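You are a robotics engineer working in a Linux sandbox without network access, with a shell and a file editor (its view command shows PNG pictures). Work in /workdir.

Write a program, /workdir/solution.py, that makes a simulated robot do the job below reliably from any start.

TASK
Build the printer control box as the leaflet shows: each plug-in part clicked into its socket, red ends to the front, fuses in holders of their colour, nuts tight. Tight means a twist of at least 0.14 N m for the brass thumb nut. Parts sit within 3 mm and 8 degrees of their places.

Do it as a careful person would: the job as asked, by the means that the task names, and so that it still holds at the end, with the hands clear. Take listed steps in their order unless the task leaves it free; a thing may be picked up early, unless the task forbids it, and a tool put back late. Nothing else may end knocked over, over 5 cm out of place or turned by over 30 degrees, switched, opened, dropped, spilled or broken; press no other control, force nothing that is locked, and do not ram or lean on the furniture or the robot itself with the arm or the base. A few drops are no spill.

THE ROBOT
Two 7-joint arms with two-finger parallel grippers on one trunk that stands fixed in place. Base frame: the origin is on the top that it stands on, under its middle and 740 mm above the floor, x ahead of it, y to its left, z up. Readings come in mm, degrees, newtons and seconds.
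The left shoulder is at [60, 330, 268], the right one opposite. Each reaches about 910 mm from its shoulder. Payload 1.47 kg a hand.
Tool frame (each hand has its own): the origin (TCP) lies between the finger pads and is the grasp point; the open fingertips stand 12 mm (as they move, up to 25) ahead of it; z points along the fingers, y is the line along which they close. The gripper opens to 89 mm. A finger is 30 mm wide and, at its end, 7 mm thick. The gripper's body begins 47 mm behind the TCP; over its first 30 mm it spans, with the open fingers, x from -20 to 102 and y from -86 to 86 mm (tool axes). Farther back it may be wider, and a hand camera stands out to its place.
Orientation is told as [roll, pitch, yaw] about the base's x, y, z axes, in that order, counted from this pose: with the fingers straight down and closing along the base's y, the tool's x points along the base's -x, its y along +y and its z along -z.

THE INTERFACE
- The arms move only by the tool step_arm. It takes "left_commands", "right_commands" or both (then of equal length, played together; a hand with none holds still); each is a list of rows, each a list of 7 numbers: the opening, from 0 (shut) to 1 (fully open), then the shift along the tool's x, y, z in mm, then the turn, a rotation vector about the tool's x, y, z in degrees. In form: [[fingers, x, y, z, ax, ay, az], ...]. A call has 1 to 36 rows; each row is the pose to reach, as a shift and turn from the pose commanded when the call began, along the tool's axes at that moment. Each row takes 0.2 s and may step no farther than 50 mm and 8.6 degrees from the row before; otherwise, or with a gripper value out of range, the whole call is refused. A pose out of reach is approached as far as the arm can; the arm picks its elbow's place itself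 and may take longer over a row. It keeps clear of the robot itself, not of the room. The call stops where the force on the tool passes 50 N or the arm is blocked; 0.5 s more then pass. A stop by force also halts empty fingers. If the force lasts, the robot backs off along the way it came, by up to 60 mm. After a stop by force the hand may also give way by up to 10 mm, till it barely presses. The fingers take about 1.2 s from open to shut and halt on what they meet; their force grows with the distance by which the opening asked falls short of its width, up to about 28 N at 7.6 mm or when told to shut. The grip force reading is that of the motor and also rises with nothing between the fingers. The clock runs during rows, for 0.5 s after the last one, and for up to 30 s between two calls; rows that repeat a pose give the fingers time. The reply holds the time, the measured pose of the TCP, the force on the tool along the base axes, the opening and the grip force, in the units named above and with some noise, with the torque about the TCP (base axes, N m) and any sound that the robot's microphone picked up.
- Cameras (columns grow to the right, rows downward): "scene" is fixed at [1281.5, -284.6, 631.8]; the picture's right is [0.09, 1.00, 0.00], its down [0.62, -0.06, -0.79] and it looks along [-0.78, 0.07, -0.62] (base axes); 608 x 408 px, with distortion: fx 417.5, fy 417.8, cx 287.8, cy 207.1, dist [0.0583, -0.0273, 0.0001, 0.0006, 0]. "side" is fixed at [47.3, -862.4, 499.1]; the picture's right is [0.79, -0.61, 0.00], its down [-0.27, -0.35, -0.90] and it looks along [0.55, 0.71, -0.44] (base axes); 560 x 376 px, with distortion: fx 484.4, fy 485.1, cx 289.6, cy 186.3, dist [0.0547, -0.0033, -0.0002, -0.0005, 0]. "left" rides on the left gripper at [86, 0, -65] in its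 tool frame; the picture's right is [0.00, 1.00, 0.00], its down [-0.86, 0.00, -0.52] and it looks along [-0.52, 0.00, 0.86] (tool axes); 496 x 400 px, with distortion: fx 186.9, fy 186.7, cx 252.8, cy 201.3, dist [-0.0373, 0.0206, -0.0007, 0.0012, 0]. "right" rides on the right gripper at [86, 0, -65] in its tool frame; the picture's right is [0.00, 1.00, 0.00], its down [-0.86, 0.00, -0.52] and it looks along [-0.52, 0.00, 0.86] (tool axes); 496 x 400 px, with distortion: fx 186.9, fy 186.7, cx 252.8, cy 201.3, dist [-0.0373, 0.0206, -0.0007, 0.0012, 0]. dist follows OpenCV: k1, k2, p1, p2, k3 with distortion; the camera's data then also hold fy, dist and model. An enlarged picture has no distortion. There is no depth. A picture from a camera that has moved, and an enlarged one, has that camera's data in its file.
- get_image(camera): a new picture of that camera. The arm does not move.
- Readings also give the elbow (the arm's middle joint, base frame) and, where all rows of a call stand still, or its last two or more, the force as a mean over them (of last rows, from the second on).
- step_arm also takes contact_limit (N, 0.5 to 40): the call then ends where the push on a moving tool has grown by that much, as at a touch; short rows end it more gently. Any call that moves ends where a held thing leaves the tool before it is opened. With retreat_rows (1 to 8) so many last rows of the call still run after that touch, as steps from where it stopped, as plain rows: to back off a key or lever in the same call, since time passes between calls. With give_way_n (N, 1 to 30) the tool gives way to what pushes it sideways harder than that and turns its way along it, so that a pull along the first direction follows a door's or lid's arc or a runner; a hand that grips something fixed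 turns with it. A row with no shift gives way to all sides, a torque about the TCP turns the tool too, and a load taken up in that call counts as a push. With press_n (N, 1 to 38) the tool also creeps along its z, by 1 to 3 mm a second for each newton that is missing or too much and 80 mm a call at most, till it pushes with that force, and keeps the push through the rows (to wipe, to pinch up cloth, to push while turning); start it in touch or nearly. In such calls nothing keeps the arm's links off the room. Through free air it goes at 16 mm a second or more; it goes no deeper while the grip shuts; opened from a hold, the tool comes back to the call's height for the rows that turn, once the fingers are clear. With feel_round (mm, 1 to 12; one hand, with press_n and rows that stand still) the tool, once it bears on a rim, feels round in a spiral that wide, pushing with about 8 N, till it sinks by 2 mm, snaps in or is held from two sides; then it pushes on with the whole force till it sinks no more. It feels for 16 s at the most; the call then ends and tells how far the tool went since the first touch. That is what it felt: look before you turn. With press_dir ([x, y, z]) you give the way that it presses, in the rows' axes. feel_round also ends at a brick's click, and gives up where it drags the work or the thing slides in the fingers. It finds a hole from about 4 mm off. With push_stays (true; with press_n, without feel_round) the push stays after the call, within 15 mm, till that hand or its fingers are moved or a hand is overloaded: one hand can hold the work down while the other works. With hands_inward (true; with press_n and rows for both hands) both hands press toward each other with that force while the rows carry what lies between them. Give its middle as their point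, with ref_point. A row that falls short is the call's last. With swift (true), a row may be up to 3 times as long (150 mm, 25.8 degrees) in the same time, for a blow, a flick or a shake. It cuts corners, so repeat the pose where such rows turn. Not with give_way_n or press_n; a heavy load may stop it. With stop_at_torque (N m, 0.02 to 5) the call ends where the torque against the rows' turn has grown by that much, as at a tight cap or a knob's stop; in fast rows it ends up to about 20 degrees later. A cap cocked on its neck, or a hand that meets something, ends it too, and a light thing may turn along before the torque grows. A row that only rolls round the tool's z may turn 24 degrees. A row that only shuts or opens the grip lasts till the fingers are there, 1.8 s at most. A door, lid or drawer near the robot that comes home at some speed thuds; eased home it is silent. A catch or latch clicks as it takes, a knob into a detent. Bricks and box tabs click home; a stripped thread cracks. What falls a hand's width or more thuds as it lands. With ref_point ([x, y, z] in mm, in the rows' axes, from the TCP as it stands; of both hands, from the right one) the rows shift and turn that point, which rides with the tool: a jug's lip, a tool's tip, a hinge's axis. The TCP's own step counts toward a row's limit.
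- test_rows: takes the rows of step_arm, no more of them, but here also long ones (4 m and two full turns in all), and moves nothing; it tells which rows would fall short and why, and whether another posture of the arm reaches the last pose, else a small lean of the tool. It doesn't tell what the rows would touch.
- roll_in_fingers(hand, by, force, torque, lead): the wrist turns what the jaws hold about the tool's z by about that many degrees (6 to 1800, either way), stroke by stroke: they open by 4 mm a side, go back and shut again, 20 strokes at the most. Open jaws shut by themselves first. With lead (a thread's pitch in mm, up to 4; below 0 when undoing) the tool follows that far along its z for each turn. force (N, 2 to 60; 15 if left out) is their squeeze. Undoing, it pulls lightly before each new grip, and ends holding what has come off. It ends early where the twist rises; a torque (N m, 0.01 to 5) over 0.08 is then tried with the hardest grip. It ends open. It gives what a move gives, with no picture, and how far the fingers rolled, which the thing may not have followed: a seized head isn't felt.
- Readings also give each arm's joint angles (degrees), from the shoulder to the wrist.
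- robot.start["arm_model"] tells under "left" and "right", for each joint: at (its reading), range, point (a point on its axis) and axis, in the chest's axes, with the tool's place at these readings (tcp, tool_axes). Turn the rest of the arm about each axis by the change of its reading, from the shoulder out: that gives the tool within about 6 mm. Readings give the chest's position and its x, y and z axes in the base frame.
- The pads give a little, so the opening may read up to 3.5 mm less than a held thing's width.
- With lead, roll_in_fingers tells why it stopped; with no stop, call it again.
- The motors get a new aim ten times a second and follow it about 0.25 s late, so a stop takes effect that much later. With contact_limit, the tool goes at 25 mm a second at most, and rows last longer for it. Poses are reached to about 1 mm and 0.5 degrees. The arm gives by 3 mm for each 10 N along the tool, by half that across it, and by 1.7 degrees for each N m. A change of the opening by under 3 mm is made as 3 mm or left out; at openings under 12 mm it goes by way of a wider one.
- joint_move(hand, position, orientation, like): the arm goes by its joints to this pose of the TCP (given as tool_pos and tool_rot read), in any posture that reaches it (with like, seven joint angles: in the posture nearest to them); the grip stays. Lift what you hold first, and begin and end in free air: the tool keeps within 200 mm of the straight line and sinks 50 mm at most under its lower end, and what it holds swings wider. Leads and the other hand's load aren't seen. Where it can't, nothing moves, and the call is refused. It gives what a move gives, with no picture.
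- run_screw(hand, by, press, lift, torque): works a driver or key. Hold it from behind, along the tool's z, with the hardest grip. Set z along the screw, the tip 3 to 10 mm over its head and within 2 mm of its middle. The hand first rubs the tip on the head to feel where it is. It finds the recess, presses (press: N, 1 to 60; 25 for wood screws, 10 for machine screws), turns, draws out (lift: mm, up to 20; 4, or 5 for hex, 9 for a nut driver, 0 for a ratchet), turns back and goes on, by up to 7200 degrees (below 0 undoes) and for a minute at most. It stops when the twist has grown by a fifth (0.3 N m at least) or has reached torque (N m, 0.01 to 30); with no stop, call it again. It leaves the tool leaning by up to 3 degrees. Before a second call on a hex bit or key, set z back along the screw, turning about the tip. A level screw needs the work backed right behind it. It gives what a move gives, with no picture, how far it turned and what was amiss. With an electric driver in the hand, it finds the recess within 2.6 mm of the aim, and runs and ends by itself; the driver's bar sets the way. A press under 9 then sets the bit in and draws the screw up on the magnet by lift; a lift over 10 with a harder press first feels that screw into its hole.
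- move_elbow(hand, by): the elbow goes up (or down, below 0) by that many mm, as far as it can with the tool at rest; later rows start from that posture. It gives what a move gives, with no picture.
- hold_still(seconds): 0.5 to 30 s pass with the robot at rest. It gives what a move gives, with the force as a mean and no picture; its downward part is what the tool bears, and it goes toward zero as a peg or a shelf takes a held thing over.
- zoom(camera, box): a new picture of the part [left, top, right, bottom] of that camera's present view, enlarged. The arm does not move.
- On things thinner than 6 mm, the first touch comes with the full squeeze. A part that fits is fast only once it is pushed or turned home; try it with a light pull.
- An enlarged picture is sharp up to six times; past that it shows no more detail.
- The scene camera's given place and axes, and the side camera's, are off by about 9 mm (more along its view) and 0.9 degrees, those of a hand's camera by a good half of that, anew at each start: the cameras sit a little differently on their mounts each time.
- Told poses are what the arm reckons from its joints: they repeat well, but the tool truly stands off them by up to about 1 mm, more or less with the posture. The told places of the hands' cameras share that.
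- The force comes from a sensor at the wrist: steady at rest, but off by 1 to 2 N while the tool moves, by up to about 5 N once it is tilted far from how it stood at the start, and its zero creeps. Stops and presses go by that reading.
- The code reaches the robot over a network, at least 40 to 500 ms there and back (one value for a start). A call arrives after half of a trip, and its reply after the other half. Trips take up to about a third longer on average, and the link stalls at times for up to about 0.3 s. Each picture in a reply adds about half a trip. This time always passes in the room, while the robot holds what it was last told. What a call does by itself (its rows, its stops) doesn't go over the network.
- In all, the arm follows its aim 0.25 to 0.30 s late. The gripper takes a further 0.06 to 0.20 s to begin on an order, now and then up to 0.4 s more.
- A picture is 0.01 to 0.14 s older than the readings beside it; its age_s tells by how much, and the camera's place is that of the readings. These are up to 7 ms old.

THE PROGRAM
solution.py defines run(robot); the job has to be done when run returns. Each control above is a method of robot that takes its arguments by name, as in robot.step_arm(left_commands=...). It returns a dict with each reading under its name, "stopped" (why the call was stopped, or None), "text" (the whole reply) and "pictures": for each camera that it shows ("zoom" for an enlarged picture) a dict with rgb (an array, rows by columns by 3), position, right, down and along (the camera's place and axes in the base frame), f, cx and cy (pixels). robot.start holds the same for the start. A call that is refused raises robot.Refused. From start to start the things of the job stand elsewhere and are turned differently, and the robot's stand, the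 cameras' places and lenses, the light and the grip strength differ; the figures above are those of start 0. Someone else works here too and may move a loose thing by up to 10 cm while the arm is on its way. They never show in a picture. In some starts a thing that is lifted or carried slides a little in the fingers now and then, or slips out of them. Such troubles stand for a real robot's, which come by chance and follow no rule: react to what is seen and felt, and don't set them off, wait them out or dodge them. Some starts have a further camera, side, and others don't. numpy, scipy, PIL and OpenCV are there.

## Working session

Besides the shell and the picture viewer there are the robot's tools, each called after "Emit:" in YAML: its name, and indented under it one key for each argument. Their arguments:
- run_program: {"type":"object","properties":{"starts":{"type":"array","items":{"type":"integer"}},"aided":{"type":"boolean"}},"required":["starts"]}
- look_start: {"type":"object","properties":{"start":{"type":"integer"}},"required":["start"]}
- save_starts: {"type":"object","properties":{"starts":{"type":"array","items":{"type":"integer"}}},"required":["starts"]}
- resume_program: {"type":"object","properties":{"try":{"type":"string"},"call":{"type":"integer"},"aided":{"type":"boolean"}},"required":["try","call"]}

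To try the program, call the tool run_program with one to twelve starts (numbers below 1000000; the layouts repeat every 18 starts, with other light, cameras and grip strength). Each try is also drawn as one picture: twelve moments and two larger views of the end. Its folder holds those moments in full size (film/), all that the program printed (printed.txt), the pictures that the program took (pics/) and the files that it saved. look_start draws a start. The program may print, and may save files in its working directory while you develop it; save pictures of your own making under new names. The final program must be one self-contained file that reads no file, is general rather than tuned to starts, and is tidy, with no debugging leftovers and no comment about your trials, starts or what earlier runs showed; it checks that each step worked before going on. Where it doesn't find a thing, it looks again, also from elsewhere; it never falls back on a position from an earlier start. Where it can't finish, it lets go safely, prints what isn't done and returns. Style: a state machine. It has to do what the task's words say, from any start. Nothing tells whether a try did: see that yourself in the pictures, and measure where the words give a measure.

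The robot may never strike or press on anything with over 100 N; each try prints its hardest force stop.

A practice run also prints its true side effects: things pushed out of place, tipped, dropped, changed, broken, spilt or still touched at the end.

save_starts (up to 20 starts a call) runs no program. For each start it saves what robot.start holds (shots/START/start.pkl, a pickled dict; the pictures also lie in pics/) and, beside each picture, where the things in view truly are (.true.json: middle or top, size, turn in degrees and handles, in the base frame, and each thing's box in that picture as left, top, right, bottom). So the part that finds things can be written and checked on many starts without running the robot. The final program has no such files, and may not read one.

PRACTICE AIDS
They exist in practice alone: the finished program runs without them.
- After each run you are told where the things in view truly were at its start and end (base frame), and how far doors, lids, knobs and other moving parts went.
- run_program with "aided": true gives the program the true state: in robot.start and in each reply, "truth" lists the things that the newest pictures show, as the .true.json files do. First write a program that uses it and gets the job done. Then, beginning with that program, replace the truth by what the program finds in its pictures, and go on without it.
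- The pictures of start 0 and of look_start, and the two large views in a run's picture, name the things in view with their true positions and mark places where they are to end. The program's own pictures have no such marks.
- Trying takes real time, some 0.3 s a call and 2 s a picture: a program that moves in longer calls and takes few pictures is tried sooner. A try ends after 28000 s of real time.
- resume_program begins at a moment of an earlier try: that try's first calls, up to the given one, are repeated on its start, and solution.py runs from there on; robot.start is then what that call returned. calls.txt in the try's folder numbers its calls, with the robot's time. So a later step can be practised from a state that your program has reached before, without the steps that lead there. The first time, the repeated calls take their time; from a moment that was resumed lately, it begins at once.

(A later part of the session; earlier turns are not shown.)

```bash
cd /workdir && cat src/h_search.py src/j_arm.py src/k_find.py
```

```text
# ----------------------------------------------------------------------------
# Finding how a part lies: a search over its poses by colours and edges
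# ----------------------------------------------------------------------------
SLANTS = 8  # edge directions that are told apart
FLIPS = [turn(axis, 180) for axis in (EX, EY, EZ)]  # turns that leave a part looking much the same


def sphere(count):
    z, angle = 1 - (2 * np.arange(count) + 1) / count, np.arange(count) * 2.39996
    return np.c_[np.sqrt(1 - z**2) * np.cos(angle), np.sqrt(1 - z**2) * np.sin(angle), z]


class Aspects:
    """A few face points and edge points of a shape, for each side that it can be seen from."""

    def __init__(self, shape, count):
        self.sides = sphere(220)
        faces, edges, weights = [], [], []
        for side in self.sides:
            chosen, areas = shape.seen_faces(shape.middle + 300 * side)
            faces.append(chosen[evenly(areas, count)])
            chosen = shape.seen_edges(shape.middle + 300 * side)
            lengths = np.linalg.norm(np.cross(shape.edge_ways[chosen], side), axis=1) * shape.spacing
            edges.append(chosen[evenly(lengths, count)])
            weights.append(areas.sum())
        self.face_points, self.face_stuffs = shape.face_points[faces] - shape.middle, shape.face_stuffs[faces]
        self.edge_points, self.edge_ways = shape.edge_points[edges] - shape.middle, shape.edge_ways[edges]
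        self.area = np.mean(weights)
        self.weights = np.array(weights) / self.area


def edge_evidence(flat, scale, contrast):
    """For each edge direction, how surely a picture has such an edge at each pixel."""
    gx, gy = (cv2.Sobel(flat, cv2.CV_32F, *order, scale=scale / 8) for order in ((1, 0), (0, 1)))
    xx, yy, xy = (cv2.GaussianBlur(np.einsum("ijk,ijk->ij", a, b), (0, 0), 1.0) for a, b in ((gx, gx), (gy, gy), (gx, gy)))
    power = np.hypot(xx - yy, 2 * xy) + 1e-6
    strength = np.maximum(np.sqrt(power) - 0.7 * cv2.blur(np.minimum(np.sqrt(power), 4), (11, 11)) - 0.3, 0)
    strength /= strength + 0.62 * contrast
    angles = 2 * np.pi * np.arange(SLANTS, dtype=np.float32) / SLANTS
    return [strength * ramp(((yy - xx) * np.cos(a) - 2 * xy * np.sin(a)) / power, 0.35, 0.85) for a in angles]


class Clues:
    """What one view says about a part near a point, laid out on the level of that point."""

    def __init__(self, view, ground, kind, centre, leeway):
        shape = kind.shape
        self.view, self.kind, self.centre = view, kind, centre
        self.cell = min(shape.radius / 20, 2.0)
        self.half = int((1.7 * shape.radius + leeway + 8) / self.cell)
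        fine = (np.arange(4 * self.half + 2) - 2 * self.half - 0.5) * self.cell / 2
        coarse = np.arange(-self.half, self.half + 1) * self.cell
        points = grid(coarse, coarse) + centre
        rays = (points[::3, ::3] - view.eye).reshape(-1, 3)
        sight = centre - view.eye
        seen = view.sees(view.eye + rays * ((sight @ sight) / (rays @ sight))[:, None]).reshape(points[::3, ::3].shape[:2])
        seen = cv2.erode(cv2.resize(seen.astype(np.float32), points.shape[:2], interpolation=cv2.INTER_NEAREST), np.ones((3, 3)))
        pitch = self.cell / 2 * view.f / (sight @ view.camera[:3, 2])
        tones = view.tones if pitch < 1.5 else cv2.GaussianBlur(view.tones, (0, 0), 0.4 * pitch)
        edges = edge_evidence(sample(tones, view.project(grid(fine, fine) + centre)), 1 / min(pitch, np.sqrt(pitch)), shape.contrast)
        edges = [cv2.resize(e, points.shape[:2], interpolation=cv2.INTER_AREA) for e in edges]
        self.colours = ground.evidence(view, points, shape.stuffs) * seen
        self.maps = []
        for blur in (1.8, 1.1, 0.6):
            spread = cv2.getStructuringElement(cv2.MORPH_ELLIPSE, (3, 3))
            layers = [*self.colours, *((cv2.dilate(e, spread, iterations=int(blur + 0.3)) - 0.3) * seen for e in edges)]
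            self.maps.append(np.array([cv2.GaussianBlur(layer, (0, 0), blur) for layer in layers]).ravel())

    def lay(self, offsets):
        """Where points, given from the centre, come to lie in the maps."""
        eye = self.view.eye - self.centre
        return (eye[:2] + (offsets[..., :2] - eye[:2]) * (eye[2] / (eye[2] - offsets[..., 2:]))) / self.cell

    def index(self, layers, places):
        side = 2 * self.half + 1
        cells = np.clip(np.rint(places).astype(np.int32) + self.half, 0, side - 1)
        return ((layers * side + cells[..., 1]) * side + cells[..., 0]).astype(np.int32)

    def rate(self, axes, offsets, shifts, stage):
        """A quick score for each pose (axes, and the middle's offset) with each further shift."""
        aspects = self.kind.aspects
        side = np.argmax((self.view.eye - self.centre) @ axes @ aspects.sides.T, axis=1)
        back = axes.transpose(0, 2, 1)
        faces = self.index(aspects.face_stuffs[side], self.lay(aspects.face_points[side] @ back + offsets[:, None]))
        points = aspects.edge_points[side] @ back + offsets[:, None]
        places = self.lay(points)
        ways = self.lay(points + aspects.edge_ways[side] @ back) - places
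        slants = np.rint(np.arctan2(ways[..., 1], ways[..., 0]) * SLANTS / np.pi).astype(int) % SLANTS
        edges = self.index(len(self.colours) + slants, places)
        steps = (np.rint(self.lay(shifts)) @ (1, 2 * self.half + 1)).astype(np.int32)
        colour, edge = (self.maps[stage].take(at[:, :, None] + steps, mode="clip").mean(1) for at in (faces, edges))
        return colour * aspects.weights[side, None] + 1.5 * edge

    def colour_score(self, T):
        """How well the colours fit on the part, less how much its mark spills past its outline."""
        shape = self.kind.shape
        chosen, areas = shape.seen_faces(apply(inverse(T), self.view.eye))
        at = self.index(shape.face_stuffs[chosen], self.lay(apply(T, shape.face_points[chosen]) - self.centre))
        outline = self.lay(apply(T, shape.hull) - self.centre)
        ways = np.array([turn(EZ, angle)[:2, 0] for angle in range(0, 360, 15)])
        middle = outline.mean(0)
        ring = middle + ways * (((outline - middle) @ ways.T).max(0)[:, None] + 3)
        spill = np.maximum(self.colours.ravel()[self.index(shape.stuffs.index(self.kind.mark), ring)], 0).mean()
        return self.colours.ravel()[at] @ areas / ((areas.sum() + self.kind.aspects.area) / 2) - spill


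def lattice(*axes):
    return np.array(list(itertools.product(*axes)), float)


def distinct(kind, axes, offsets, scores, count, apart):
    """The best poses, leaving out those that resemble a better one."""
    scores, kept = scores.copy(), []
    while len(kept) < count and scores.max() > -np.inf:
        best = np.argmax(scores)
        kept.append(best)
        likeness = np.einsum("nij,sij->ns", axes, axes[best] @ kind.symmetries).max(1)
        scores[(likeness > 1 + 2 * np.cos(np.radians(apart))) & (np.linalg.norm(offsets - offsets[best], axis=1) < kind.shape.radius / 4)] = -np.inf
    return kept


def search_pose(kind, views, ground, centre, leeway, floors, finalists=5, flips=FLIPS, guesses=()):
    """The pose that fits the views best, for a part that lies within the leeway of a point on one of the floors; and its score."""
    shape = kind.shape
    clues = [Clues(view, ground, kind, centre, leeway) for view in views]
    cell = clues[0].cell
    step = min(20.0, 800 / shape.radius)
    axes = np.array([turn(EZ, yaw) @ rest for rest in kind.rests for yaw in np.arange(0, 360, step)])
    axes = axes[distinct(kind, axes, np.zeros((len(axes), 3)), np.zeros(len(axes)), len(axes), step / 3)]
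    heights = -((shape.hull - shape.middle) @ axes[:, 2].T).min(0)
    offsets = np.outer(heights + min(floors) - centre[2], EZ)
    span = np.arange(-round(leeway / cell / 4), round(leeway / cell / 4) + 1) * cell * 4
    shifts = lattice(span, span, np.array(floors) - min(floors))
    shifts = shifts[np.hypot(shifts[:, 0], shifts[:, 1]) < leeway + 3 * cell]
    around = lattice(*[(0, -1, 1)] * 3)
    for stage, (count, shift) in enumerate(((24, 2.0), (12, 1.0), (finalists, 0))):
        scores = np.hstack([sum(clue.rate(axes, offsets, some, stage) for clue in clues) for some in np.array_split(shifts, len(shifts) // 250 + 1)])
        offsets = offsets + shifts[scores.argmax(1)]
        kept = distinct(kind, axes, offsets, scores.max(1), count, 1.2 * step)
        axes, offsets = axes[kept], offsets[kept]
        if shift:
            turns = Rotation.from_rotvec(around * step / (2 + 2 * stage), degrees=True).as_matrix()
            axes, offsets = (turns @ axes[:, None]).reshape(-1, 3, 3), np.repeat(offsets, len(turns), axis=0)
            shifts = around * shift * cell

    def refine(T):
        T, edges = fit_edges(shape, T, views, (9, 6) * (not kind.tumbles) + REACHES)
        in_sight = sum(view.sees(apply(T, shape.hull)).mean() for view in views) / min(len(views), 2)
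        grounded = ramp(np.abs(apply(T, shape.hull)[:, 2].min() - np.array(floors)).min(), 12, 3)
        return T, (edges + 0.5 * np.mean([clue.colour_score(T) for clue in clues])) * min(in_sight / 0.7, 1) * grounded

    best = best_fit(map(refine, [*guesses, *(pose(centre + offset - R @ shape.middle, R) for R, offset in zip(axes, offsets))]))
    return best_fit([best] + [refine(kind.turned(best[0], flip)) for flip in flips])


# ----------------------------------------------------------------------------
# Moving one arm
# ----------------------------------------------------------------------------
OUTWARD_BEND = 0.49  # how far the loaded arm gives outward for each millimetre that it gives upward


class Arm:
    """One arm with its hand and camera; poses are those of the TCP in the base frame."""

    def __init__(self, robot, side):
        self.robot, self.side = robot, side
        self.kinematics = Kinematics(robot.start, side)
        self.readings = dict(robot.start)
        self.lens = {name: value for name, value in robot.start["pictures"][side].items() if name != "rgb"}
        self.picture_size = np.array(robot.start["pictures"][side]["rgb"].shape[1::-1])
        self.mount = inverse(self.tool) @ told_pose(self.lens)
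        self.aim = self.tool
        self.opening = FULL_OPENING
        self.correction = np.eye(4)  # from the camera's told pose to its true one
        self.load = None  # boxes of what the hand holds, in the tool's frame
        self.idle_force = np.zeros(3)  # what the wrist read when it last touched nothing
        self.stopped = None
        self.clicked = False

    def reading(self, name):
        return np.array(self.readings[f"{self.side}_{name}"], float)

    @property
    def tool(self):
        return pose(self.reading("tool_pos"), Rotation.from_euler("xyz", self.reading("tool_rot"), degrees=True).as_matrix() @ DOWN)

    @property
    def joints(self):
        return self.reading("joint angles")

    @property
    def width(self):
        return float(self.reading("grip_width"))

    @property
    def force(self):
        return self.reading("contact_force")

    def outward(self, T):
        return (T[:3, 3] - self.kinematics.shoulder) * (1, 1, 0)

    def call(self, control, **arguments):
        try:
            reply = getattr(self.robot, control)(**arguments)
        except self.robot.Refused as refusal:
            raise Setback(f"{control} was refused: {refusal}") from refusal
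        self.readings.update(reply)
        self.stopped = reply.get("stopped")
        self.clicked |= bool(re.search("heard:.*(snap|click)", reply["text"]))
        return reply

    def play(self, poses, **options):
        """Runs the poses as rows; whether they ran to their end."""
        for first in range(0, len(poses), 36):
            batch, back = poses[first:first + 36], inverse(self.aim)
            steps = [back @ T for T in batch]
            rows = [[float(v) for v in (self.opening / FULL_OPENING, *s[:3, 3], *turn_vector(s[:3, :3]))] for s in steps]
            self.call("step_arm", **{f"{self.side}_commands": rows}, **options)
            astray = distance(self.tool, batch[-1]) > 12 or angle_between(self.tool, batch[-1]) > 4
            self.aim = self.tool if self.stopped or astray or "press_n" in options else batch[-1]
            if self.stopped or astray:
                return False
        return True

    def line(self, *goals, stride=40.0, rest=0, **options):
        """Goes straight through the goals; whether it got there."""
        poses = [self.aim]
        for goal in goals:
            start = poses[-1]
            count = int(max(distance(start, goal) / stride, angle_between(start, goal) / 8.0)) + 1
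            poses += [between(start, goal, (k + 1) / count) for k in range(count)]
        return self.play(poses[1:] + poses[-1:] * rest, **options)

    def shift(self, offset, **options):
        return self.line(shifted(self.aim, offset), **options)

    def approach(self, goal, way, heights, touch=3.5):
        """Closes in on a goal, leg by leg, taking out what the joints' friction leaves; how far short of it the tool ends."""
        self.idle_force, bias = self.force, np.zeros(3)
        for height in heights:
            wanted = shifted(goal, height * way)
            if not self.line(shifted(wanted, bias), stride=np.clip(distance(wanted, self.aim) / 6, 1, 4), contact_limit=touch):
                break
            bias += 0.6 * (wanted[:3, 3] - self.tool[:3, 3])
        return (self.tool[:3, 3] - goal[:3, 3]) @ way

    def press(self, force, path=()):
        """Pushes down gently, either sliding along a level path or giving way to all sides."""
        options = {"press_n": float(max(force + self.idle_force[2], 1)), "press_dir": (-self.aim[2, :3]).tolist()}
        if len(path):
            self.play([pose((x, y, self.aim[2, 3]), self.aim[:3, :3]) for x, y, _ in path], **options)
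        else:
            self.play([self.aim] * 6, give_way_n=1.5, **options)

    def bear(self, force):
        """Bears straight down on what the tool rests on; the aim moves aslant, since the arm bends outward under a load."""
        way = unit(-EZ - OUTWARD_BEND * unit(self.outward(self.aim)))
        relieved = shifted(self.aim, 0.3 * (self.force - self.idle_force) * (1, 1, 0))
        push = np.clip(-(force * EZ + self.idle_force) @ way, 1, 38)
        self.play([relieved] * 6, press_n=float(push), press_dir=(way @ self.aim[:3, :3]).tolist())

    def set_opening(self, opening):
        opening = float(np.clip(opening, 0, FULL_OPENING))
        if abs(opening - self.opening) > 0.5:
            self.opening = opening
            self.play([self.aim])

    def swing_to(self, goal, joints, halvings=3):
        """Turns the joints evenly into a posture, in pieces along which the tool keeps near a straight line."""
        postures = np.linspace(self.joints, joints, 9)
        tools = self.kinematics.chain(postures)[2]
        bulge = tools[:, :3, 3] - np.linspace(tools[0, :3, 3], tools[-1, :3, 3], 9)
        if not halvings or (np.abs(bulge).max() < 100 and bulge[:, 2].min() > -35):
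            rotation = Rotation.from_matrix(goal[:3, :3] @ DOWN).as_euler("xyz", degrees=True)
            try:
                self.call("joint_move", hand=self.side, position=goal[:3, 3].tolist(), orientation=rotation.tolist(), like=joints.tolist())
            except Setback:
                if not halvings:
                    if not self.line(goal, stride=20):
                        raise
                    return
            else:
                self.aim = self.tool if self.stopped or distance(self.tool, goal) > 4 else goal
                if self.aim is not goal:
                    raise Setback(f"the arm did not get there: {self.stopped}")
                return
        self.swing_to(tools[4], postures[4], halvings - 1)
        self.swing_to(goal, joints, halvings - 1)

    def fold_away(self):
        """Raises the forearm, which leaves the upper arm where it stands."""
        postures = self.joints + np.arange(0, 100, 5.0)[:, None] * np.array([0, 0, 0, -1, 0, 1, 0])
        postures = np.clip(postures, self.kinematics.limits[:, 0] + 8, self.kinematics.limits[:, 1] - [8, 8, 8, 8, 8, 50, 8])
        postures[:, :3] = self.joints[:3]
        points, _, tools = self.kinematics.chain(postures)
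        best = np.argmax(np.minimum(points[:, 4, 2] - points[:, 3, 2], 300))
        self.swing_to(tools[best], postures[best])

    def bulk(self):
        hand = hand_boxes(self.width)
        return hand if self.load is None else Boxes.join([hand, self.load])

    def raised(self, T, level):
        """T lifted to a level, and drawn toward the middle of the arm's reach."""
        outward = self.outward(T)
        drift = np.interp(np.linalg.norm(outward), (200, 300, 620, 800), (0.5, 0, 0, -0.6))
        return shifted(T, max(level - T[2, 3], 0) * (EZ + drift * unit(outward)))

    def sweep_is_clear(self, start, end, obstacles, margin):
        count = int(np.abs(end - start) @ [1, 1, 0.7, 0.7, 0.4, 0.4, 0.2] / 3) + 2
        points, _, tools = self.kinematics.chain(np.linspace(start, end, count))
        bulk = self.bulk()
        return all(bulk.at(tools[k]).clearance(obstacles, enough=margin + 1)[0] > margin for k in range(-1, count - 1)) and all(
            link_boxes(points[k]).clearance(obstacles, enough=1.0)[0] > -25 for k in range(2, count - 1, 3))

    def route(self, start, start_joints, goal, joints, obstacles, margin):
        """The lowest pair of poses over start and goal between which the arm swings freely."""
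        low, high = sorted((start[2, 3], goal[2, 3]))
        for level in [low + rise for rise in (0, 30, 70) if low + rise < high] + [high + rise for rise in (0, 25, 50, 90, 150)]:
            ends = [self.raised(T, level) for T in (start, goal)]
            postures, reached = self.kinematics.solve(ends, np.array([start_joints, joints]), margin=1.0)
            if reached.all() and np.abs(postures[1] - joints)[::2].max() < 35 and self.sweep_is_clear(*postures, obstacles, margin):
                return (*ends, postures[1], goal)
        return None

    def travel(self, goal, obstacles, like):
        """Rises as far as needed, swings over into a posture like the given one and comes down on the goal."""
        postures, reached = self.kinematics.solve([goal, goal], [like, self.kinematics.elbow_up(goal[None])[0]], 20, 4.0)
        if not reached.any():
            raise Setback("the pose is out of reach")
        joints = postures[np.argmax(reached)]
        halfway = np.array([0, 0, 0, 115, 0, 65, 0]) + (self.joints + joints) / 2 * [1, 0, 0, 0, 0, 0, 1]
        via = self.kinematics.chain(halfway)[2][0]
        stops = [(self.aim, self.joints), (via, halfway), (goal, joints)]
        for margin, path in ((10, stops[::2]), (10, stops), (2, stops[::2]), (2, stops), (-8, stops)):
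            legs = [self.route(*a, *b, obstacles, margin) for a, b in zip(path, path[1:])]
            if all(legs):
                break
        else:
            raise Setback("there is no clear way")
        for over_start, over_end, posture, end in legs:
            if distance(over_start, self.aim) > 1 and not self.line(over_start):
                raise Setback(f"the arm could not rise: {self.stopped}")
            self.swing_to(over_end, posture)
            if distance(over_end, end) > 1 and not self.line(end, contact_limit=8):
                raise Setback(f"the arm could not come down: {self.stopped}")

    def look(self, points, border=4.0):
        """An enlarged picture of the hand's camera that takes in the points."""
        lens, size = self.lens, self.picture_size
        local = apply(inverse(self.tool @ self.mount @ self.correction), points)
        depth = np.maximum(local[:, 2:], 20)
        flat = np.clip(local[:, :2] / depth, -1.4, 1.4)
        squared = np.minimum(np.sum(flat**2, 1, keepdims=True), 2.0)
        k1, k2 = lens.get("dist", (0, 0))[:2]
        pixels = (lens["cx"], lens["cy"]) + lens["f"] * flat * (1 + k1 * squared + k2 * squared**2)
        low, high = (pixels - lens["f"] * border / depth).min(0), (pixels + lens["f"] * border / depth).max(0)
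        half = size / 2 * np.clip(np.max((high - low) / size), 1 / 6, 1)
        middle = np.clip((low + high) / 2, half, size - half)
        box = [int(round(v)) for v in (*(middle - half), *(middle + half))]
        picture = self.call("zoom", camera=self.side, box=box)["pictures"]["zoom"]
        return View(picture, self.correction, told_pose(picture) @ inverse(self.mount), self.width)


# ----------------------------------------------------------------------------
# Finding the box, and the hand camera's true place on its mount
# ----------------------------------------------------------------------------
def guess_kit(views):
    """The rough pose of the orange box, from pictures that show the whole table."""
    points = grid(np.arange(0, 1200, 5.0), np.arange(-700, 700, 5.0), 20.0)
    seen = np.array([view.shows(view.project(points)) for view in views])
    flats = [hue_saturation(sample(view.rgb, view.project(points))) for view in views]
    orange, blue, green = (np.sum(seen * [tint(flat, *colour) for flat in flats], 0) / np.maximum(seen.sum(0), 2)
                           for colour in ((18, 22, 0.45), (208, 25, 0.17), (135, 28, 0.35)))

    def share(image, T, xs, ys):
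        patch = apply(T, grid(np.arange(*xs, 8.0), np.arange(*ys, 8.0)))
        return sample(image, (patch[..., :2] - points[0, 0, :2]) / 5).mean()

    vote = cv2.GaussianBlur(orange, (0, 0), 8) * cv2.GaussianBlur(blue, (0, 0), 30)
    peak = np.unravel_index(np.argmax(vote), vote.shape)
    weights = orange**2 * (np.linalg.norm(points - points[peak], axis=2) < 140)
    if vote[peak] < 0.02:
        raise Setback("the box is not in view")
    centre = np.tensordot(weights, points, 2) / weights.sum()
    return max((pose(centre - 12 * EZ, turn(EZ, yaw)) for yaw in range(0, 360, 2)),
               key=lambda T: share(orange, T, (-88, 89), (-52, 53)) + 2 * share(blue, T, (-380, 381), (-120, 170))
               + 0.5 * share(green, T, (-270, -140), (60, 150)))


def outline_reach(view, near, ways):
    """How far the orange patch nearest to a point reaches in each direction of the picture."""
    mask = cv2.morphologyEx((tint(hue_saturation(view.rgb), 18, 22, 0.3) > 0.5).astype(np.uint8), cv2.MORPH_OPEN, np.ones((3, 3)))
    count, labels, stats, middles = cv2.connectedComponentsWithStats(mask)
    if count < 2:
        raise Setback("the box is not in view")
    worth = stats[1:, cv2.CC_STAT_AREA] / (80 + np.linalg.norm(middles[1:] - view.project(near), axis=1))
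    pixels = cv2.convexHull(cv2.findNonZero((labels == 1 + np.argmax(worth)).astype(np.uint8)))[:, 0]
    return (pixels @ ways.T).max(0) + 0.5


def fit_outline(views, kit):
    """The box's pose and the camera's correction, roughly, by the box's outline."""
    corners = block("", 180, 110, (3, 46)).corners
    ways = np.array([turn(EZ, angle)[:2, 0] for angle in range(0, 360, 10)])
    reaches = [outline_reach(view, kit[:3, 3], ways) for view in views]

    def unpack(x):
        return kit @ pose(x[:3], turn(EZ, x[3])), pose(x[4:7], turn(x[7:], 1))

    def misfit(x):
        T, correction = unpack(x)
        for view in views:
            view.camera = view.told @ correction
        gaps = [(view.project(apply(T, corners)) @ ways.T).max(0) - reach for view, reach in zip(views, reaches)]
        return np.concatenate(gaps + [x[4:7] / 4, x[7:] / 0.4])

    x = np.zeros(10)
    for loss, scale in (("soft_l1", 5.0), ("cauchy", 1.5)):
        x = least_squares(misfit, x, loss=loss, f_scale=scale).x
    return unpack(x)


def fit_walls(views, kit, correction, level=None):
    """The box's pose and the camera's correction, made exact by all the box's edges; its level may have been felt."""
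    walls, stiffness = Shape(box_walls(), 3.0), block_diag(LEVEL, FREE)
    reaches = (3, 2.5, 2, 2, 1.5, 1.3, 1.3, 1.3)
    if level is not None:
        rise, reaches, stiffness[2, 2] = level - kit[2, 3], (6, 5, 4) + reaches, 1e12
        kit, correction = shifted(kit, rise * EZ), correction @ pose(-rise * CAMERA_MOUNT[2, :3])
    for view in views:
        view.screens = view.hand.grown(4)
    telling = [view for view in views if view.sees(apply(kit, walls.hull)).mean() > 0.5] or views
    for reach in reaches:
        for view in views:
            view.camera = view.told @ correction
        matches = [match_edges(walls, kit, view, visible_edges(walls, kit, view), reach) for view in telling]
        rows = np.vstack([np.hstack([pose_rows(m, kit), -pose_rows(m, view.camera)]) for m, view in zip(matches, telling)])
        step = robust_step(rows, matches, reach, stiffness)
        kit, correction = kit @ nudge(step[:6]), correction @ nudge(step[6:])
    if edge_score(matches) < 0.33:
        raise Setback("the box does not show clearly")
    return kit, correction
```

```bash
cd /workdir && cat src/l_bench.py src/m_eyes.py
```

```text
# ----------------------------------------------------------------------------
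# The bench: what stands where
# ----------------------------------------------------------------------------
LEAFLET_WIDTH, LEAFLET_HEIGHT, LEAFLET_LEAN = 420.0, 305.0, 28.0
SEARCH_AREA = np.array([(-510.0, -192.0), (510.0, 300.0)])  # from the box's middle
DECKS = {"mainboard": 15, "lid": 49}  # the heights at which a part comes to lie that falls onto the box
FOUND = 0.42  # the score from which a part counts as seen


def robot_boxes(shoulders):
    solids = [block("", 104, 104, (-30, 60)), block("", (-30, 85), 56, (-30, 120)), block("", 40, 40, (0, 700))]
    for x, y, _ in shoulders:
        solids.append(block("", (x - 80, x + 82), (y - 62, y + 62), (-30, 0)))
    slab = Boxes.around([block("", 100, 26, (0, 330)), block("", 126, 33, (0, 14))])
    return Boxes.join([Boxes.around(solids)] + [slab.at(pose((x, y, 0), turn(EZ, yaw))) for x, y, _ in shoulders for yaw in range(0, 180, 30)])


@dataclass(frozen=True)
class Joint:
    """How a part goes into its seat; the heights are those of the part over the seat."""

    fit: str  # loose, snug (pushed home), snap (pushed until it clicks) or thread
    mouth: float  # where it meets the rim
    inside: float  # below this it has found the opening
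    most_lean: float = 10.0  # of the tool

    @property
    def forces(self):
        """The pushes that it may take to go home; the grip can pass on the first two."""
        return {"snap": (16, 23, 31, 41), "snug": (16, 23, 31)}.get(self.fit, ())


PLUG = Joint("snap", 6.0, 3.6)
BLADES = Joint("snap", 6.5, 4.2)
HOLDER = Joint("loose", 5.5, 3.0, 60)


@dataclass(eq=False)
class Place:
    """Where a part belongs: a pose on its host."""

    step: int  # of the leaflet
    name: str
    kind: Kind
    host: object  # the box, or the place of the part that carries this one
    offset: tuple
    joint: Joint
    part: Thing = None

    @property
    def carrier(self):
        return self.host.part if isinstance(self.host, Place) else self.host

    @property
    def pose(self):
        return self.carrier.pose @ pose(self.offset)

    def seat_for(self, thing):
        """Of the poses that a part may have here, the one nearest to its own."""
        return min((thing.kind.turned(self.pose, axes) for axes in thing.kind.symmetries), key=partial(angle_between, thing.pose))

    def has(self, thing, height):
        """Whether a part stands straight in this place, at most so far above its seat."""
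        seat = self.seat_for(thing)
        offset = thing.middle - apply(seat, thing.kind.shape.middle)
        rises = thing.corners[:, 2] - apply(seat, thing.kind.shape.hull)[:, 2]
        straight = angle_between(seat, thing.pose) < 9 and np.ptp(rises) < min(height + 1.2, 4.2)
        return straight and np.hypot(*offset[:2]) < 2.5 and -3 < offset[2] < height


def leaflet_places(box):
    """All places, in the leaflet's order."""
    def each(step, name, host, spots, z, joint):
        return [Place(step, name + f" {k + 1}" * (len(spots) > 1), KINDS[name], host, (*spot, z), joint) for k, spot in enumerate(spots)]

    def plugs(step, *names, joint=PLUG):
        return [place for name in names for place in each(step, name, board, SOCKETS[name], PCB_TOP, joint)]

    board, = each(2, "mainboard", box, [(0, 0)], 10, Joint("loose", 6, 2, 25))
    lid, = each(8, "lid", box, [(0, 0)], 16, Joint("loose", 30, 2.5, 60))
    return [board, *plugs(3, "driver"), *plugs(4, "relay", "wifi"), *plugs(5, "terminal"), *plugs(6, "yellow fuse", "red fuse", joint=BLADES),
            *each(7, "grommet", box, NOTCHES, 24, Joint("snug", 22, 12)), lid, *each(9, "nut", box, STUDS, 48.6, Joint("thread", 12, 8, 1)),
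            *each(10, "fan", lid, [(0, 0)], 33, Joint("snap", 10, 6)), *each(11, "guard", lid, [(0, 0)], 46.5, Joint("snap", 6.5, 4))]


class Bench:
    """The fixed things, and the parts that have been found."""

    def __init__(self, kit, shoulders):
        self.kit, self.to_kit = kit, inverse(kit)
        self.ground = None
        self.things = []
        self.box = Thing(BOX, kit)
        self.places = leaflet_places(self.box)
        self.mistaken = []  # finds that a close look did not bear out
        self.mishaps = []  # poses of the tool at which taking a part, or setting one down, has gone wrong
        self.floor = Boxes.around([block("", *BOARD.T, (-100, 0)), block("", 2400, 2400, (-300, -BOARD_THICKNESS))]).at(kit)
        self.fixtures = Boxes.join([Boxes.around(box_walls() + box_bosses() + fuse_holders() + [MAINBOARD_STAND]).at(kit), robot_boxes(shoulders)])
        self.beyond = Boxes.around([block("", 1600, (SEARCH_AREA[1, 1], 900), (-50, 70))]).at(kit)
        self.leaflet = self.leaflet_boxes(0, BOARD[1, 1], 0, 740)
        self.unexplored = Boxes.around([block("", *SEARCH_AREA.T, (0, 55))]).at(kit)

    def leaflet_boxes(self, x, y, yaw, width=LEAFLET_WIDTH):
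        foot = self.kit @ pose((x, y, -BOARD_THICKNESS), turn(EZ, yaw) @ turn(EX, -LEAFLET_LEAN))
        return Boxes.around([block("", width + 16, (-1, 200), (0, LEAFLET_HEIGHT))]).at(foot)

    def standing(self, without=()):
        """All that rises above the table and the kit board."""
        return Boxes.join([self.fixtures, self.leaflet] + [thing.boxes for thing in self.things if thing not in without])

    def obstacles(self, without=()):
        return Boxes.join([self.floor, self.beyond, self.standing(without)] + ([] if self.things else [self.unexplored]))

    def of_kind(self, kind):
        return [thing for thing in self.things if thing.kind is kind]

    def lacking(self, kind):
        return kind.count - len(self.of_kind(kind))

    def loose(self):
        return [thing for thing in self.things if all(place.part is not thing for place in self.places)]

    def free_holders(self):
        holders = [Place(0, "spare holder", None, Thing(HOLDERS, self.kit), (*at, 0), HOLDER) for at in FUSE_HOLDERS]
        return [place for place in holders if all(np.linalg.norm(thing.middle - apply(place.pose, 10 * EZ)) > 9 for thing in self.things)]

    def screen(self, views, without=()):
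        for view in views:
            view.screens = Boxes.join([view.hand, self.standing(without), self.leaflet.grown(8), self.floor.grown(-3).only([0])])

    def floors(self, kind, point, leeway):
        """The levels on which a part near a point may rest."""
        top, inset, reach = self.kit[2, 3], self.ground.inset(point), leeway + kind.shape.radius
        if np.all(np.abs(apply(self.to_kit, point)[:2]) < (95, 60)):
            return list(np.unique(np.maximum(point[2] - np.arange(0, min(kind.shape.radius, 30) + 6, 4.0), top + BOX_FLOOR[2])))
        if kind.name == "mainboard":
            return list(top + MAINBOARD_RISE - np.arange(0, 9 if inset > 0 else 21, 4.0))
        return [top] if inset > reach else [top - BOARD_THICKNESS] if inset < -reach else list(top - np.arange(0, 13, 4.0))

    def at_rest(self, kind, T):
        """The pose of rest on the kit board to which T comes close, if there is one; else T."""
        settling = swing(kind.settled(T[2, :3]), T[2, :3])
        flat = kind.turned(T, settling)
        sink = apply(flat, kind.shape.hull)[:, 2].min() - self.kit[2, 3]
        return shifted(flat, -sink * EZ) if angle_between(settling, np.eye(3)) < 5 and abs(sink) < 2 else T

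    def find_leaflet(self, views):
        """Its foot is where the dark table ends behind the kit board, along a line of its width."""
        points = grid(np.arange(-520, 520, 2.0), np.arange(150, 420, 2.0), -BOARD_THICKNESS)
        flat, near = apply(self.kit, points), points[..., 1] < BOARD[1, 1] + 45
        total, count = np.zeros(points.shape[:2]), np.zeros(points.shape[:2])
        for view in views:
            view.screens = Boxes.join([view.hand] + [thing.boxes.grown(3) for thing in self.of_kind(KINDS["lid"])])
            seen = view.shows(view.project(flat), 3) & (self.ground.inset(view.on_level(view.project(flat), self.kit[2, 3])) < -2)
            if seen.sum() > 500:
                seen[seen] = view.sees(flat[seen])
            if np.sum(seen & near) > 500:
                tone = sample(view.smooth, view.project(flat))[..., 0] + 1
                total += seen * (2 * ramp(tone / np.percentile(tone[seen & near], 40), 1.15, 1.5) - 1)
                count += seen
        paper = (total / np.maximum(count, 1)).astype(np.float32)
        along = np.linspace(-0.49, 0.49, 30) * LEAFLET_WIDTH
        ends = np.array([-0.5, 0.5]) * LEAFLET_WIDTH
        probes = [(lattice(along, (3, 6)), 1), (lattice(along, (-3, -10, -20)), -1),
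                  (lattice(ends * 0.985, range(4, 40, 6)), 0.2), (lattice(ends * 1.03, range(-10, 10, 6)), -0.2)]
        lines = lattice(np.arange(-200, 201, 8.0), np.arange(BOARD[1, 1], 350, 2.0), np.arange(-25, 25.1, 1.0))
        lines = lines[lines[:, 1] - LEAFLET_WIDTH / 2 * np.abs(np.sin(np.radians(lines[:, 2]))) > BOARD[1, 1]]

        def fit(lines):
            middles, ways = lines[:, :1] + 1j * lines[:, 1:2] - complex(*points[0, 0, :2]), np.exp(1j * np.radians(lines[:, 2:]))
            cells = [((middles + ways * (offsets @ (1, 1j))) / 2, weight) for offsets, weight in probes]
            return sum(weight * ndimage.map_coordinates(paper, [at.imag, at.real], order=0).mean(1) for at, weight in cells)

        scores = np.concatenate([fit(some) for some in np.array_split(lines, 50)])
        if scores.max() > 0.8:
            self.leaflet = self.leaflet_boxes(*lines[np.argmax(scores)])

    def chart(self, views, marks):
        """A grid over the search area, and how much of each mark the views show at its points."""
        points = apply(self.kit, grid(*(np.arange(*span, 3.0) for span in SEARCH_AREA.T)))
        points[..., 2] = self.ground.level(points) + 9
        self.screen(views)
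        total, count = np.zeros((2, len(marks), *points.shape[:2]))
        for view in views:
            seen = view.shows(view.project(points), 3)
            seen[seen] = view.sees(points[seen])
            bare = seen.copy()
            if "black" in marks:
                behind = view.on_level(view.project(points[seen]), points[seen][:, 2:] - 11)
                bare[seen] = view.sees(behind) & (apply(self.to_kit, behind)[:, 1] > SEARCH_AREA[0, 1])
            for window in ndimage.find_objects(seen.astype(int)):
                shares = np.maximum(self.ground.evidence(view, points[window], marks), 0)
                if "black" in marks:
                    shares[marks.index("black")] = np.maximum(shares[marks.index("black")], self.ground.roughness(view, points[window]))
                weights = np.array([bare if mark == "black" else seen for mark in marks])
                total[(..., *window)] += shares * weights[(..., *window)]
                count += weights
        total *= ramp(self.ground.inset(points), -170, -20)
        return points, dict(zip(marks, total / np.maximum(count, min(2, len(views)))))

    def best_views(self, views, point, radius, count=4):
        """The sharpest views of a point, each from another side."""
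        rim = point + radius * np.array([EX, -EX, EY, -EY, 0 * EZ])
        worth = np.array([view.sees(rim).mean() ** 3 * view.f / np.linalg.norm(view.eye - point) for view in views])
        chosen = []
        while len(chosen) < count and worth.max() > 0.1:
            chosen.append(views[np.argmax(worth)])
            worth *= [ramp(np.linalg.norm(view.eye - chosen[-1].eye), 10, 100) for view in views]
        return chosen

    def hunches(self, points, chart, radius, count):
        """Points with their leeways at which to try for a part: where its mark shows most, then all over the half-built box."""
        chart = cv2.GaussianBlur(chart, (0, 0), radius / 8) - cv2.GaussianBlur(chart, (0, 0), radius / 3)
        for _ in range(count):
            peak = np.unravel_index(np.argmax(chart), chart.shape)
            if chart[peak] > 0.02:
                yield points[peak] + (0, 0, radius / 6 * (radius > 50)), 4 + radius / 3
            chart[np.linalg.norm(points - points[peak], axis=2) < 1.1 * radius] = 0
        decks = [DECKS[place.name] for place in self.places if place.part and place.name in DECKS]
        for point in lattice(np.linspace(-70, 70, 6), np.linspace(-39, 39, 4), decks[-1:]) if radius < 50 else ():
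            yield apply(self.kit, point + 9 * EZ), 18

    def candidates(self, views, points, chart, kinds):
        """The best pose of any of these kinds for each hunch, until enough of them fit well."""
        radius = max(kind.shape.radius for kind in kinds)
        lacking, found = sum(map(self.lacking, kinds)), []
        for centre, leeway in self.hunches(points, chart, radius, lacking + 7):
            chosen = self.best_views(views, centre, 0.7 * radius)
            if chosen and sum(thing.score > FOUND + 0.2 for thing in found) < lacking:
                rivals = [Thing(kind, *search_pose(kind, chosen, self.ground, centre, leeway, self.floors(kind, centre, leeway), 3, ()))
                          for kind in kinds]
                best = max(rivals, key=lambda thing: thing.score)
                best.score -= self.doubt(best)
                twins = [thing for thing in found if np.linalg.norm(thing.middle - best.middle) < 0.7 * radius]
                if all(twin.score < best.score for twin in twins):
                    found = [thing for thing in found if thing not in twins] + [best]
        return found

    def doubt(self, thing):
        """What speaks against a find: that it was a mistake before, or that it runs through other parts."""
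        mistakes = sum(old.kind is thing.kind and np.linalg.norm(old.middle - thing.middle) < 12 for old in self.mistaken)
        pierced = [other for other in self.things if thing.boxes.clearance(other.boxes, enough=1.0)[0] < -3]
        return 0.1 * mistakes + sum(1 if other.kind is thing.kind else 0.27 for other in pierced)

    def discover(self, views):
        """Adds the parts that the views show and that are still unaccounted for, the large ones first."""
        for smallest, largest in ((50, 200), (0, 50)):
            kinds = [kind for kind in KINDS.values() if self.lacking(kind) and smallest < kind.shape.radius < largest]
            if kinds:
                points, charts = self.chart(views, sorted({kind.mark for kind in kinds}))
            for (mark, _), group in itertools.groupby(kinds, key=lambda kind: (kind.mark, kind.shape.radius > 22)):
                for thing in sorted(self.candidates(views, points, charts[mark], list(group)), key=lambda thing: -thing.score):
                    if thing.score > FOUND - 0.12 and self.lacking(thing.kind):
                        self.things.append(thing)
                        near = np.linalg.norm(points - thing.middle, axis=2) < thing.kind.shape.radius + 20
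                        near[near] = thing.boxes.distances(points[near]).min(1) < 4 + thing.kind.shape.radius / 10
                        for chart in charts.values():
                            chart[near] = 0
                self.screen(views)
            if smallest and kinds:
                self.find_leaflet(views)


# ----------------------------------------------------------------------------
# Looking with the hand's camera
# ----------------------------------------------------------------------------
# (lean of the line of sight, tilt of the tool, cost)
STANCES = ((35, 0, 0), (42, 18, 8), (52, 38, 20), (62, 52, 35), (22, -12, 25), (68, 62, 60))
# (bearing from the arm's own, lean, tilt, distance)
CALIBRATION_VIEWS = ((-130, 25, 0, 230), (-70, 45, 30, 230), (-10, 15, -5, 200), (20, 50, 40, 260), (70, 40, 15, 220), (130, 25, 0, 230))


def angle_apart(a, b):
    return np.abs((np.asarray(a) - b + 180) % 360 - 180)


class Eyes:
    """Takes the hand's camera to where it sees what is asked for."""

    def __init__(self, arm, bench):
        self.arm, self.bench = arm, bench

    def go_to_any(self, goals, costs, suits=lambda goal: True):
        """Goes to the cheapest goal that the arm can take and opens the fingers out of the view; the goal's index."""
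        obstacles, bulk = self.bench.obstacles(), hand_boxes(FULL_OPENING, 0)
        joints, strains = self.arm.kinematics.take_up(goals, 12.0)
        order = np.argsort(np.array(costs) + 5 * strains + 0.15 * np.abs(joints - self.arm.joints).max(1))
        fit = (k for k in order if strains[k] < np.inf and bulk.at(goals[k]).clearance(obstacles)[0] > 12
               and link_boxes(self.arm.kinematics.chain(joints[k])[0][0]).clearance(obstacles, enough=1.0)[0] > -15 and suits(goals[k]))
        for k in itertools.islice(fit, 5):
            try:
                self.arm.travel(goals[k], obstacles, joints[k])
                self.arm.set_opening(FULL_OPENING)
                return k
            except Setback:
                continue
        raise Setback("there is no place to look from")

    def stand_to_see(self, target, away, bearing_cost, stances=STANCES, without=()):
        choices = list(itertools.product(range(0, 360, 15), stances))
        goals = []
        for bearing, (lean, tilt, _) in choices:
            axes = turn(EZ, bearing) @ turn(EY, -tilt) @ DOWN
            goals.append(pose(target + away * turn(EZ, bearing) @ turn(EY, -lean) @ EZ - axes @ CAMERA_MOUNT[:3, 3], axes))
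        screens, rim = self.bench.standing(without), target + lattice((-8, 8), (-8, 8), (0,))
        hidden = [screens.hides(rim, (goal @ CAMERA_MOUNT)[:3, 3]).mean() if without else 0 for goal in goals]
        costs = [bearing_cost(bearing) + stance[2] + 150 * share for (bearing, stance), share in zip(choices, hidden)]
        return choices[self.go_to_any(goals, costs)][0]

    def box_views(self, spin):
        kit, views = self.bench.kit, []
        outward = heading(kit[:3, 3] - self.arm.kinematics.shoulder) + spin
        for bearing, lean, tilt, away in CALIBRATION_VIEWS:
            self.stand_to_see(apply(kit, (0, 0, 20)), away, partial(angle_apart, outward + bearing), ((lean, tilt, 0), (25, 0, 30)))
            views.append(self.arm.look(apply(kit, block("", 180, 110, (0, 55)).corners), 25))
        return views

    def close_views(self, thing, bearings, border):
        """Two pictures of a part from sides other than the given bearings, which are added to."""
        radius, views = thing.kind.shape.radius, []

        def sameness(bearing):
            return sum(weight * max(80 - angle_apart(bearing, used), 0) for used, weight in zip(bearings[::-1], (1.5, 0.6, 0.6)))

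        for _ in range(2):
            bearings.append(self.stand_to_see(thing.middle, 145 + 0.6 * radius, sameness, without=[thing]))
            views.append(self.arm.look(thing.corners, border))
        return views

    def survey_views(self, area, height, spin):
        """Pictures of an area, tile by tile, from stations along the kit board, facing its back and then its front."""
        kit, views, size = self.bench.kit, [], area[1] - area[0]
        counts = np.ceil(size / (0.85 * height + 35))
        tiles = lattice(*(low + (np.arange(count) + 0.5) * side / count for low, side, count in zip(area[0], size, counts)), (0,))
        count = np.ceil(size[0] / (1.4 * height))
        stations = area[:, 0].mean() + 0.88 * size[0] * ((np.arange(count) + 0.5) / count - 0.5)
        shares = np.linspace(1, 0.4, 9)
        for x, facing in [(x, 1) for x in stations] + [(x, -1) for x in stations[::-1]]:
            spot = np.array([x, 0.4 * area[:, 1].mean() - 35 * facing, 0])
            goals = [kit @ pose(share * spot + height * EZ, turn(EZ, 90 * facing + spin) @ DOWN) for share in shares]
            try:
                self.go_to_any(goals, -1000 * shares, lambda goal: np.linalg.norm(self.arm.outward(goal)) > 235)
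            except Setback:
                continue
            views.append(self.arm.look(apply(kit, tiles), 200))
            for tile in tiles:
                if np.linalg.norm((apply(kit, tile) - views[-1].eye)[:2]) < height + 110:
                    views.append(self.arm.look(apply(kit, block("", *(size / counts + 6), (-12, 0)).corners + tile), 0))
        if not views:
            raise Setback("there is no place to look from")
        return views
```

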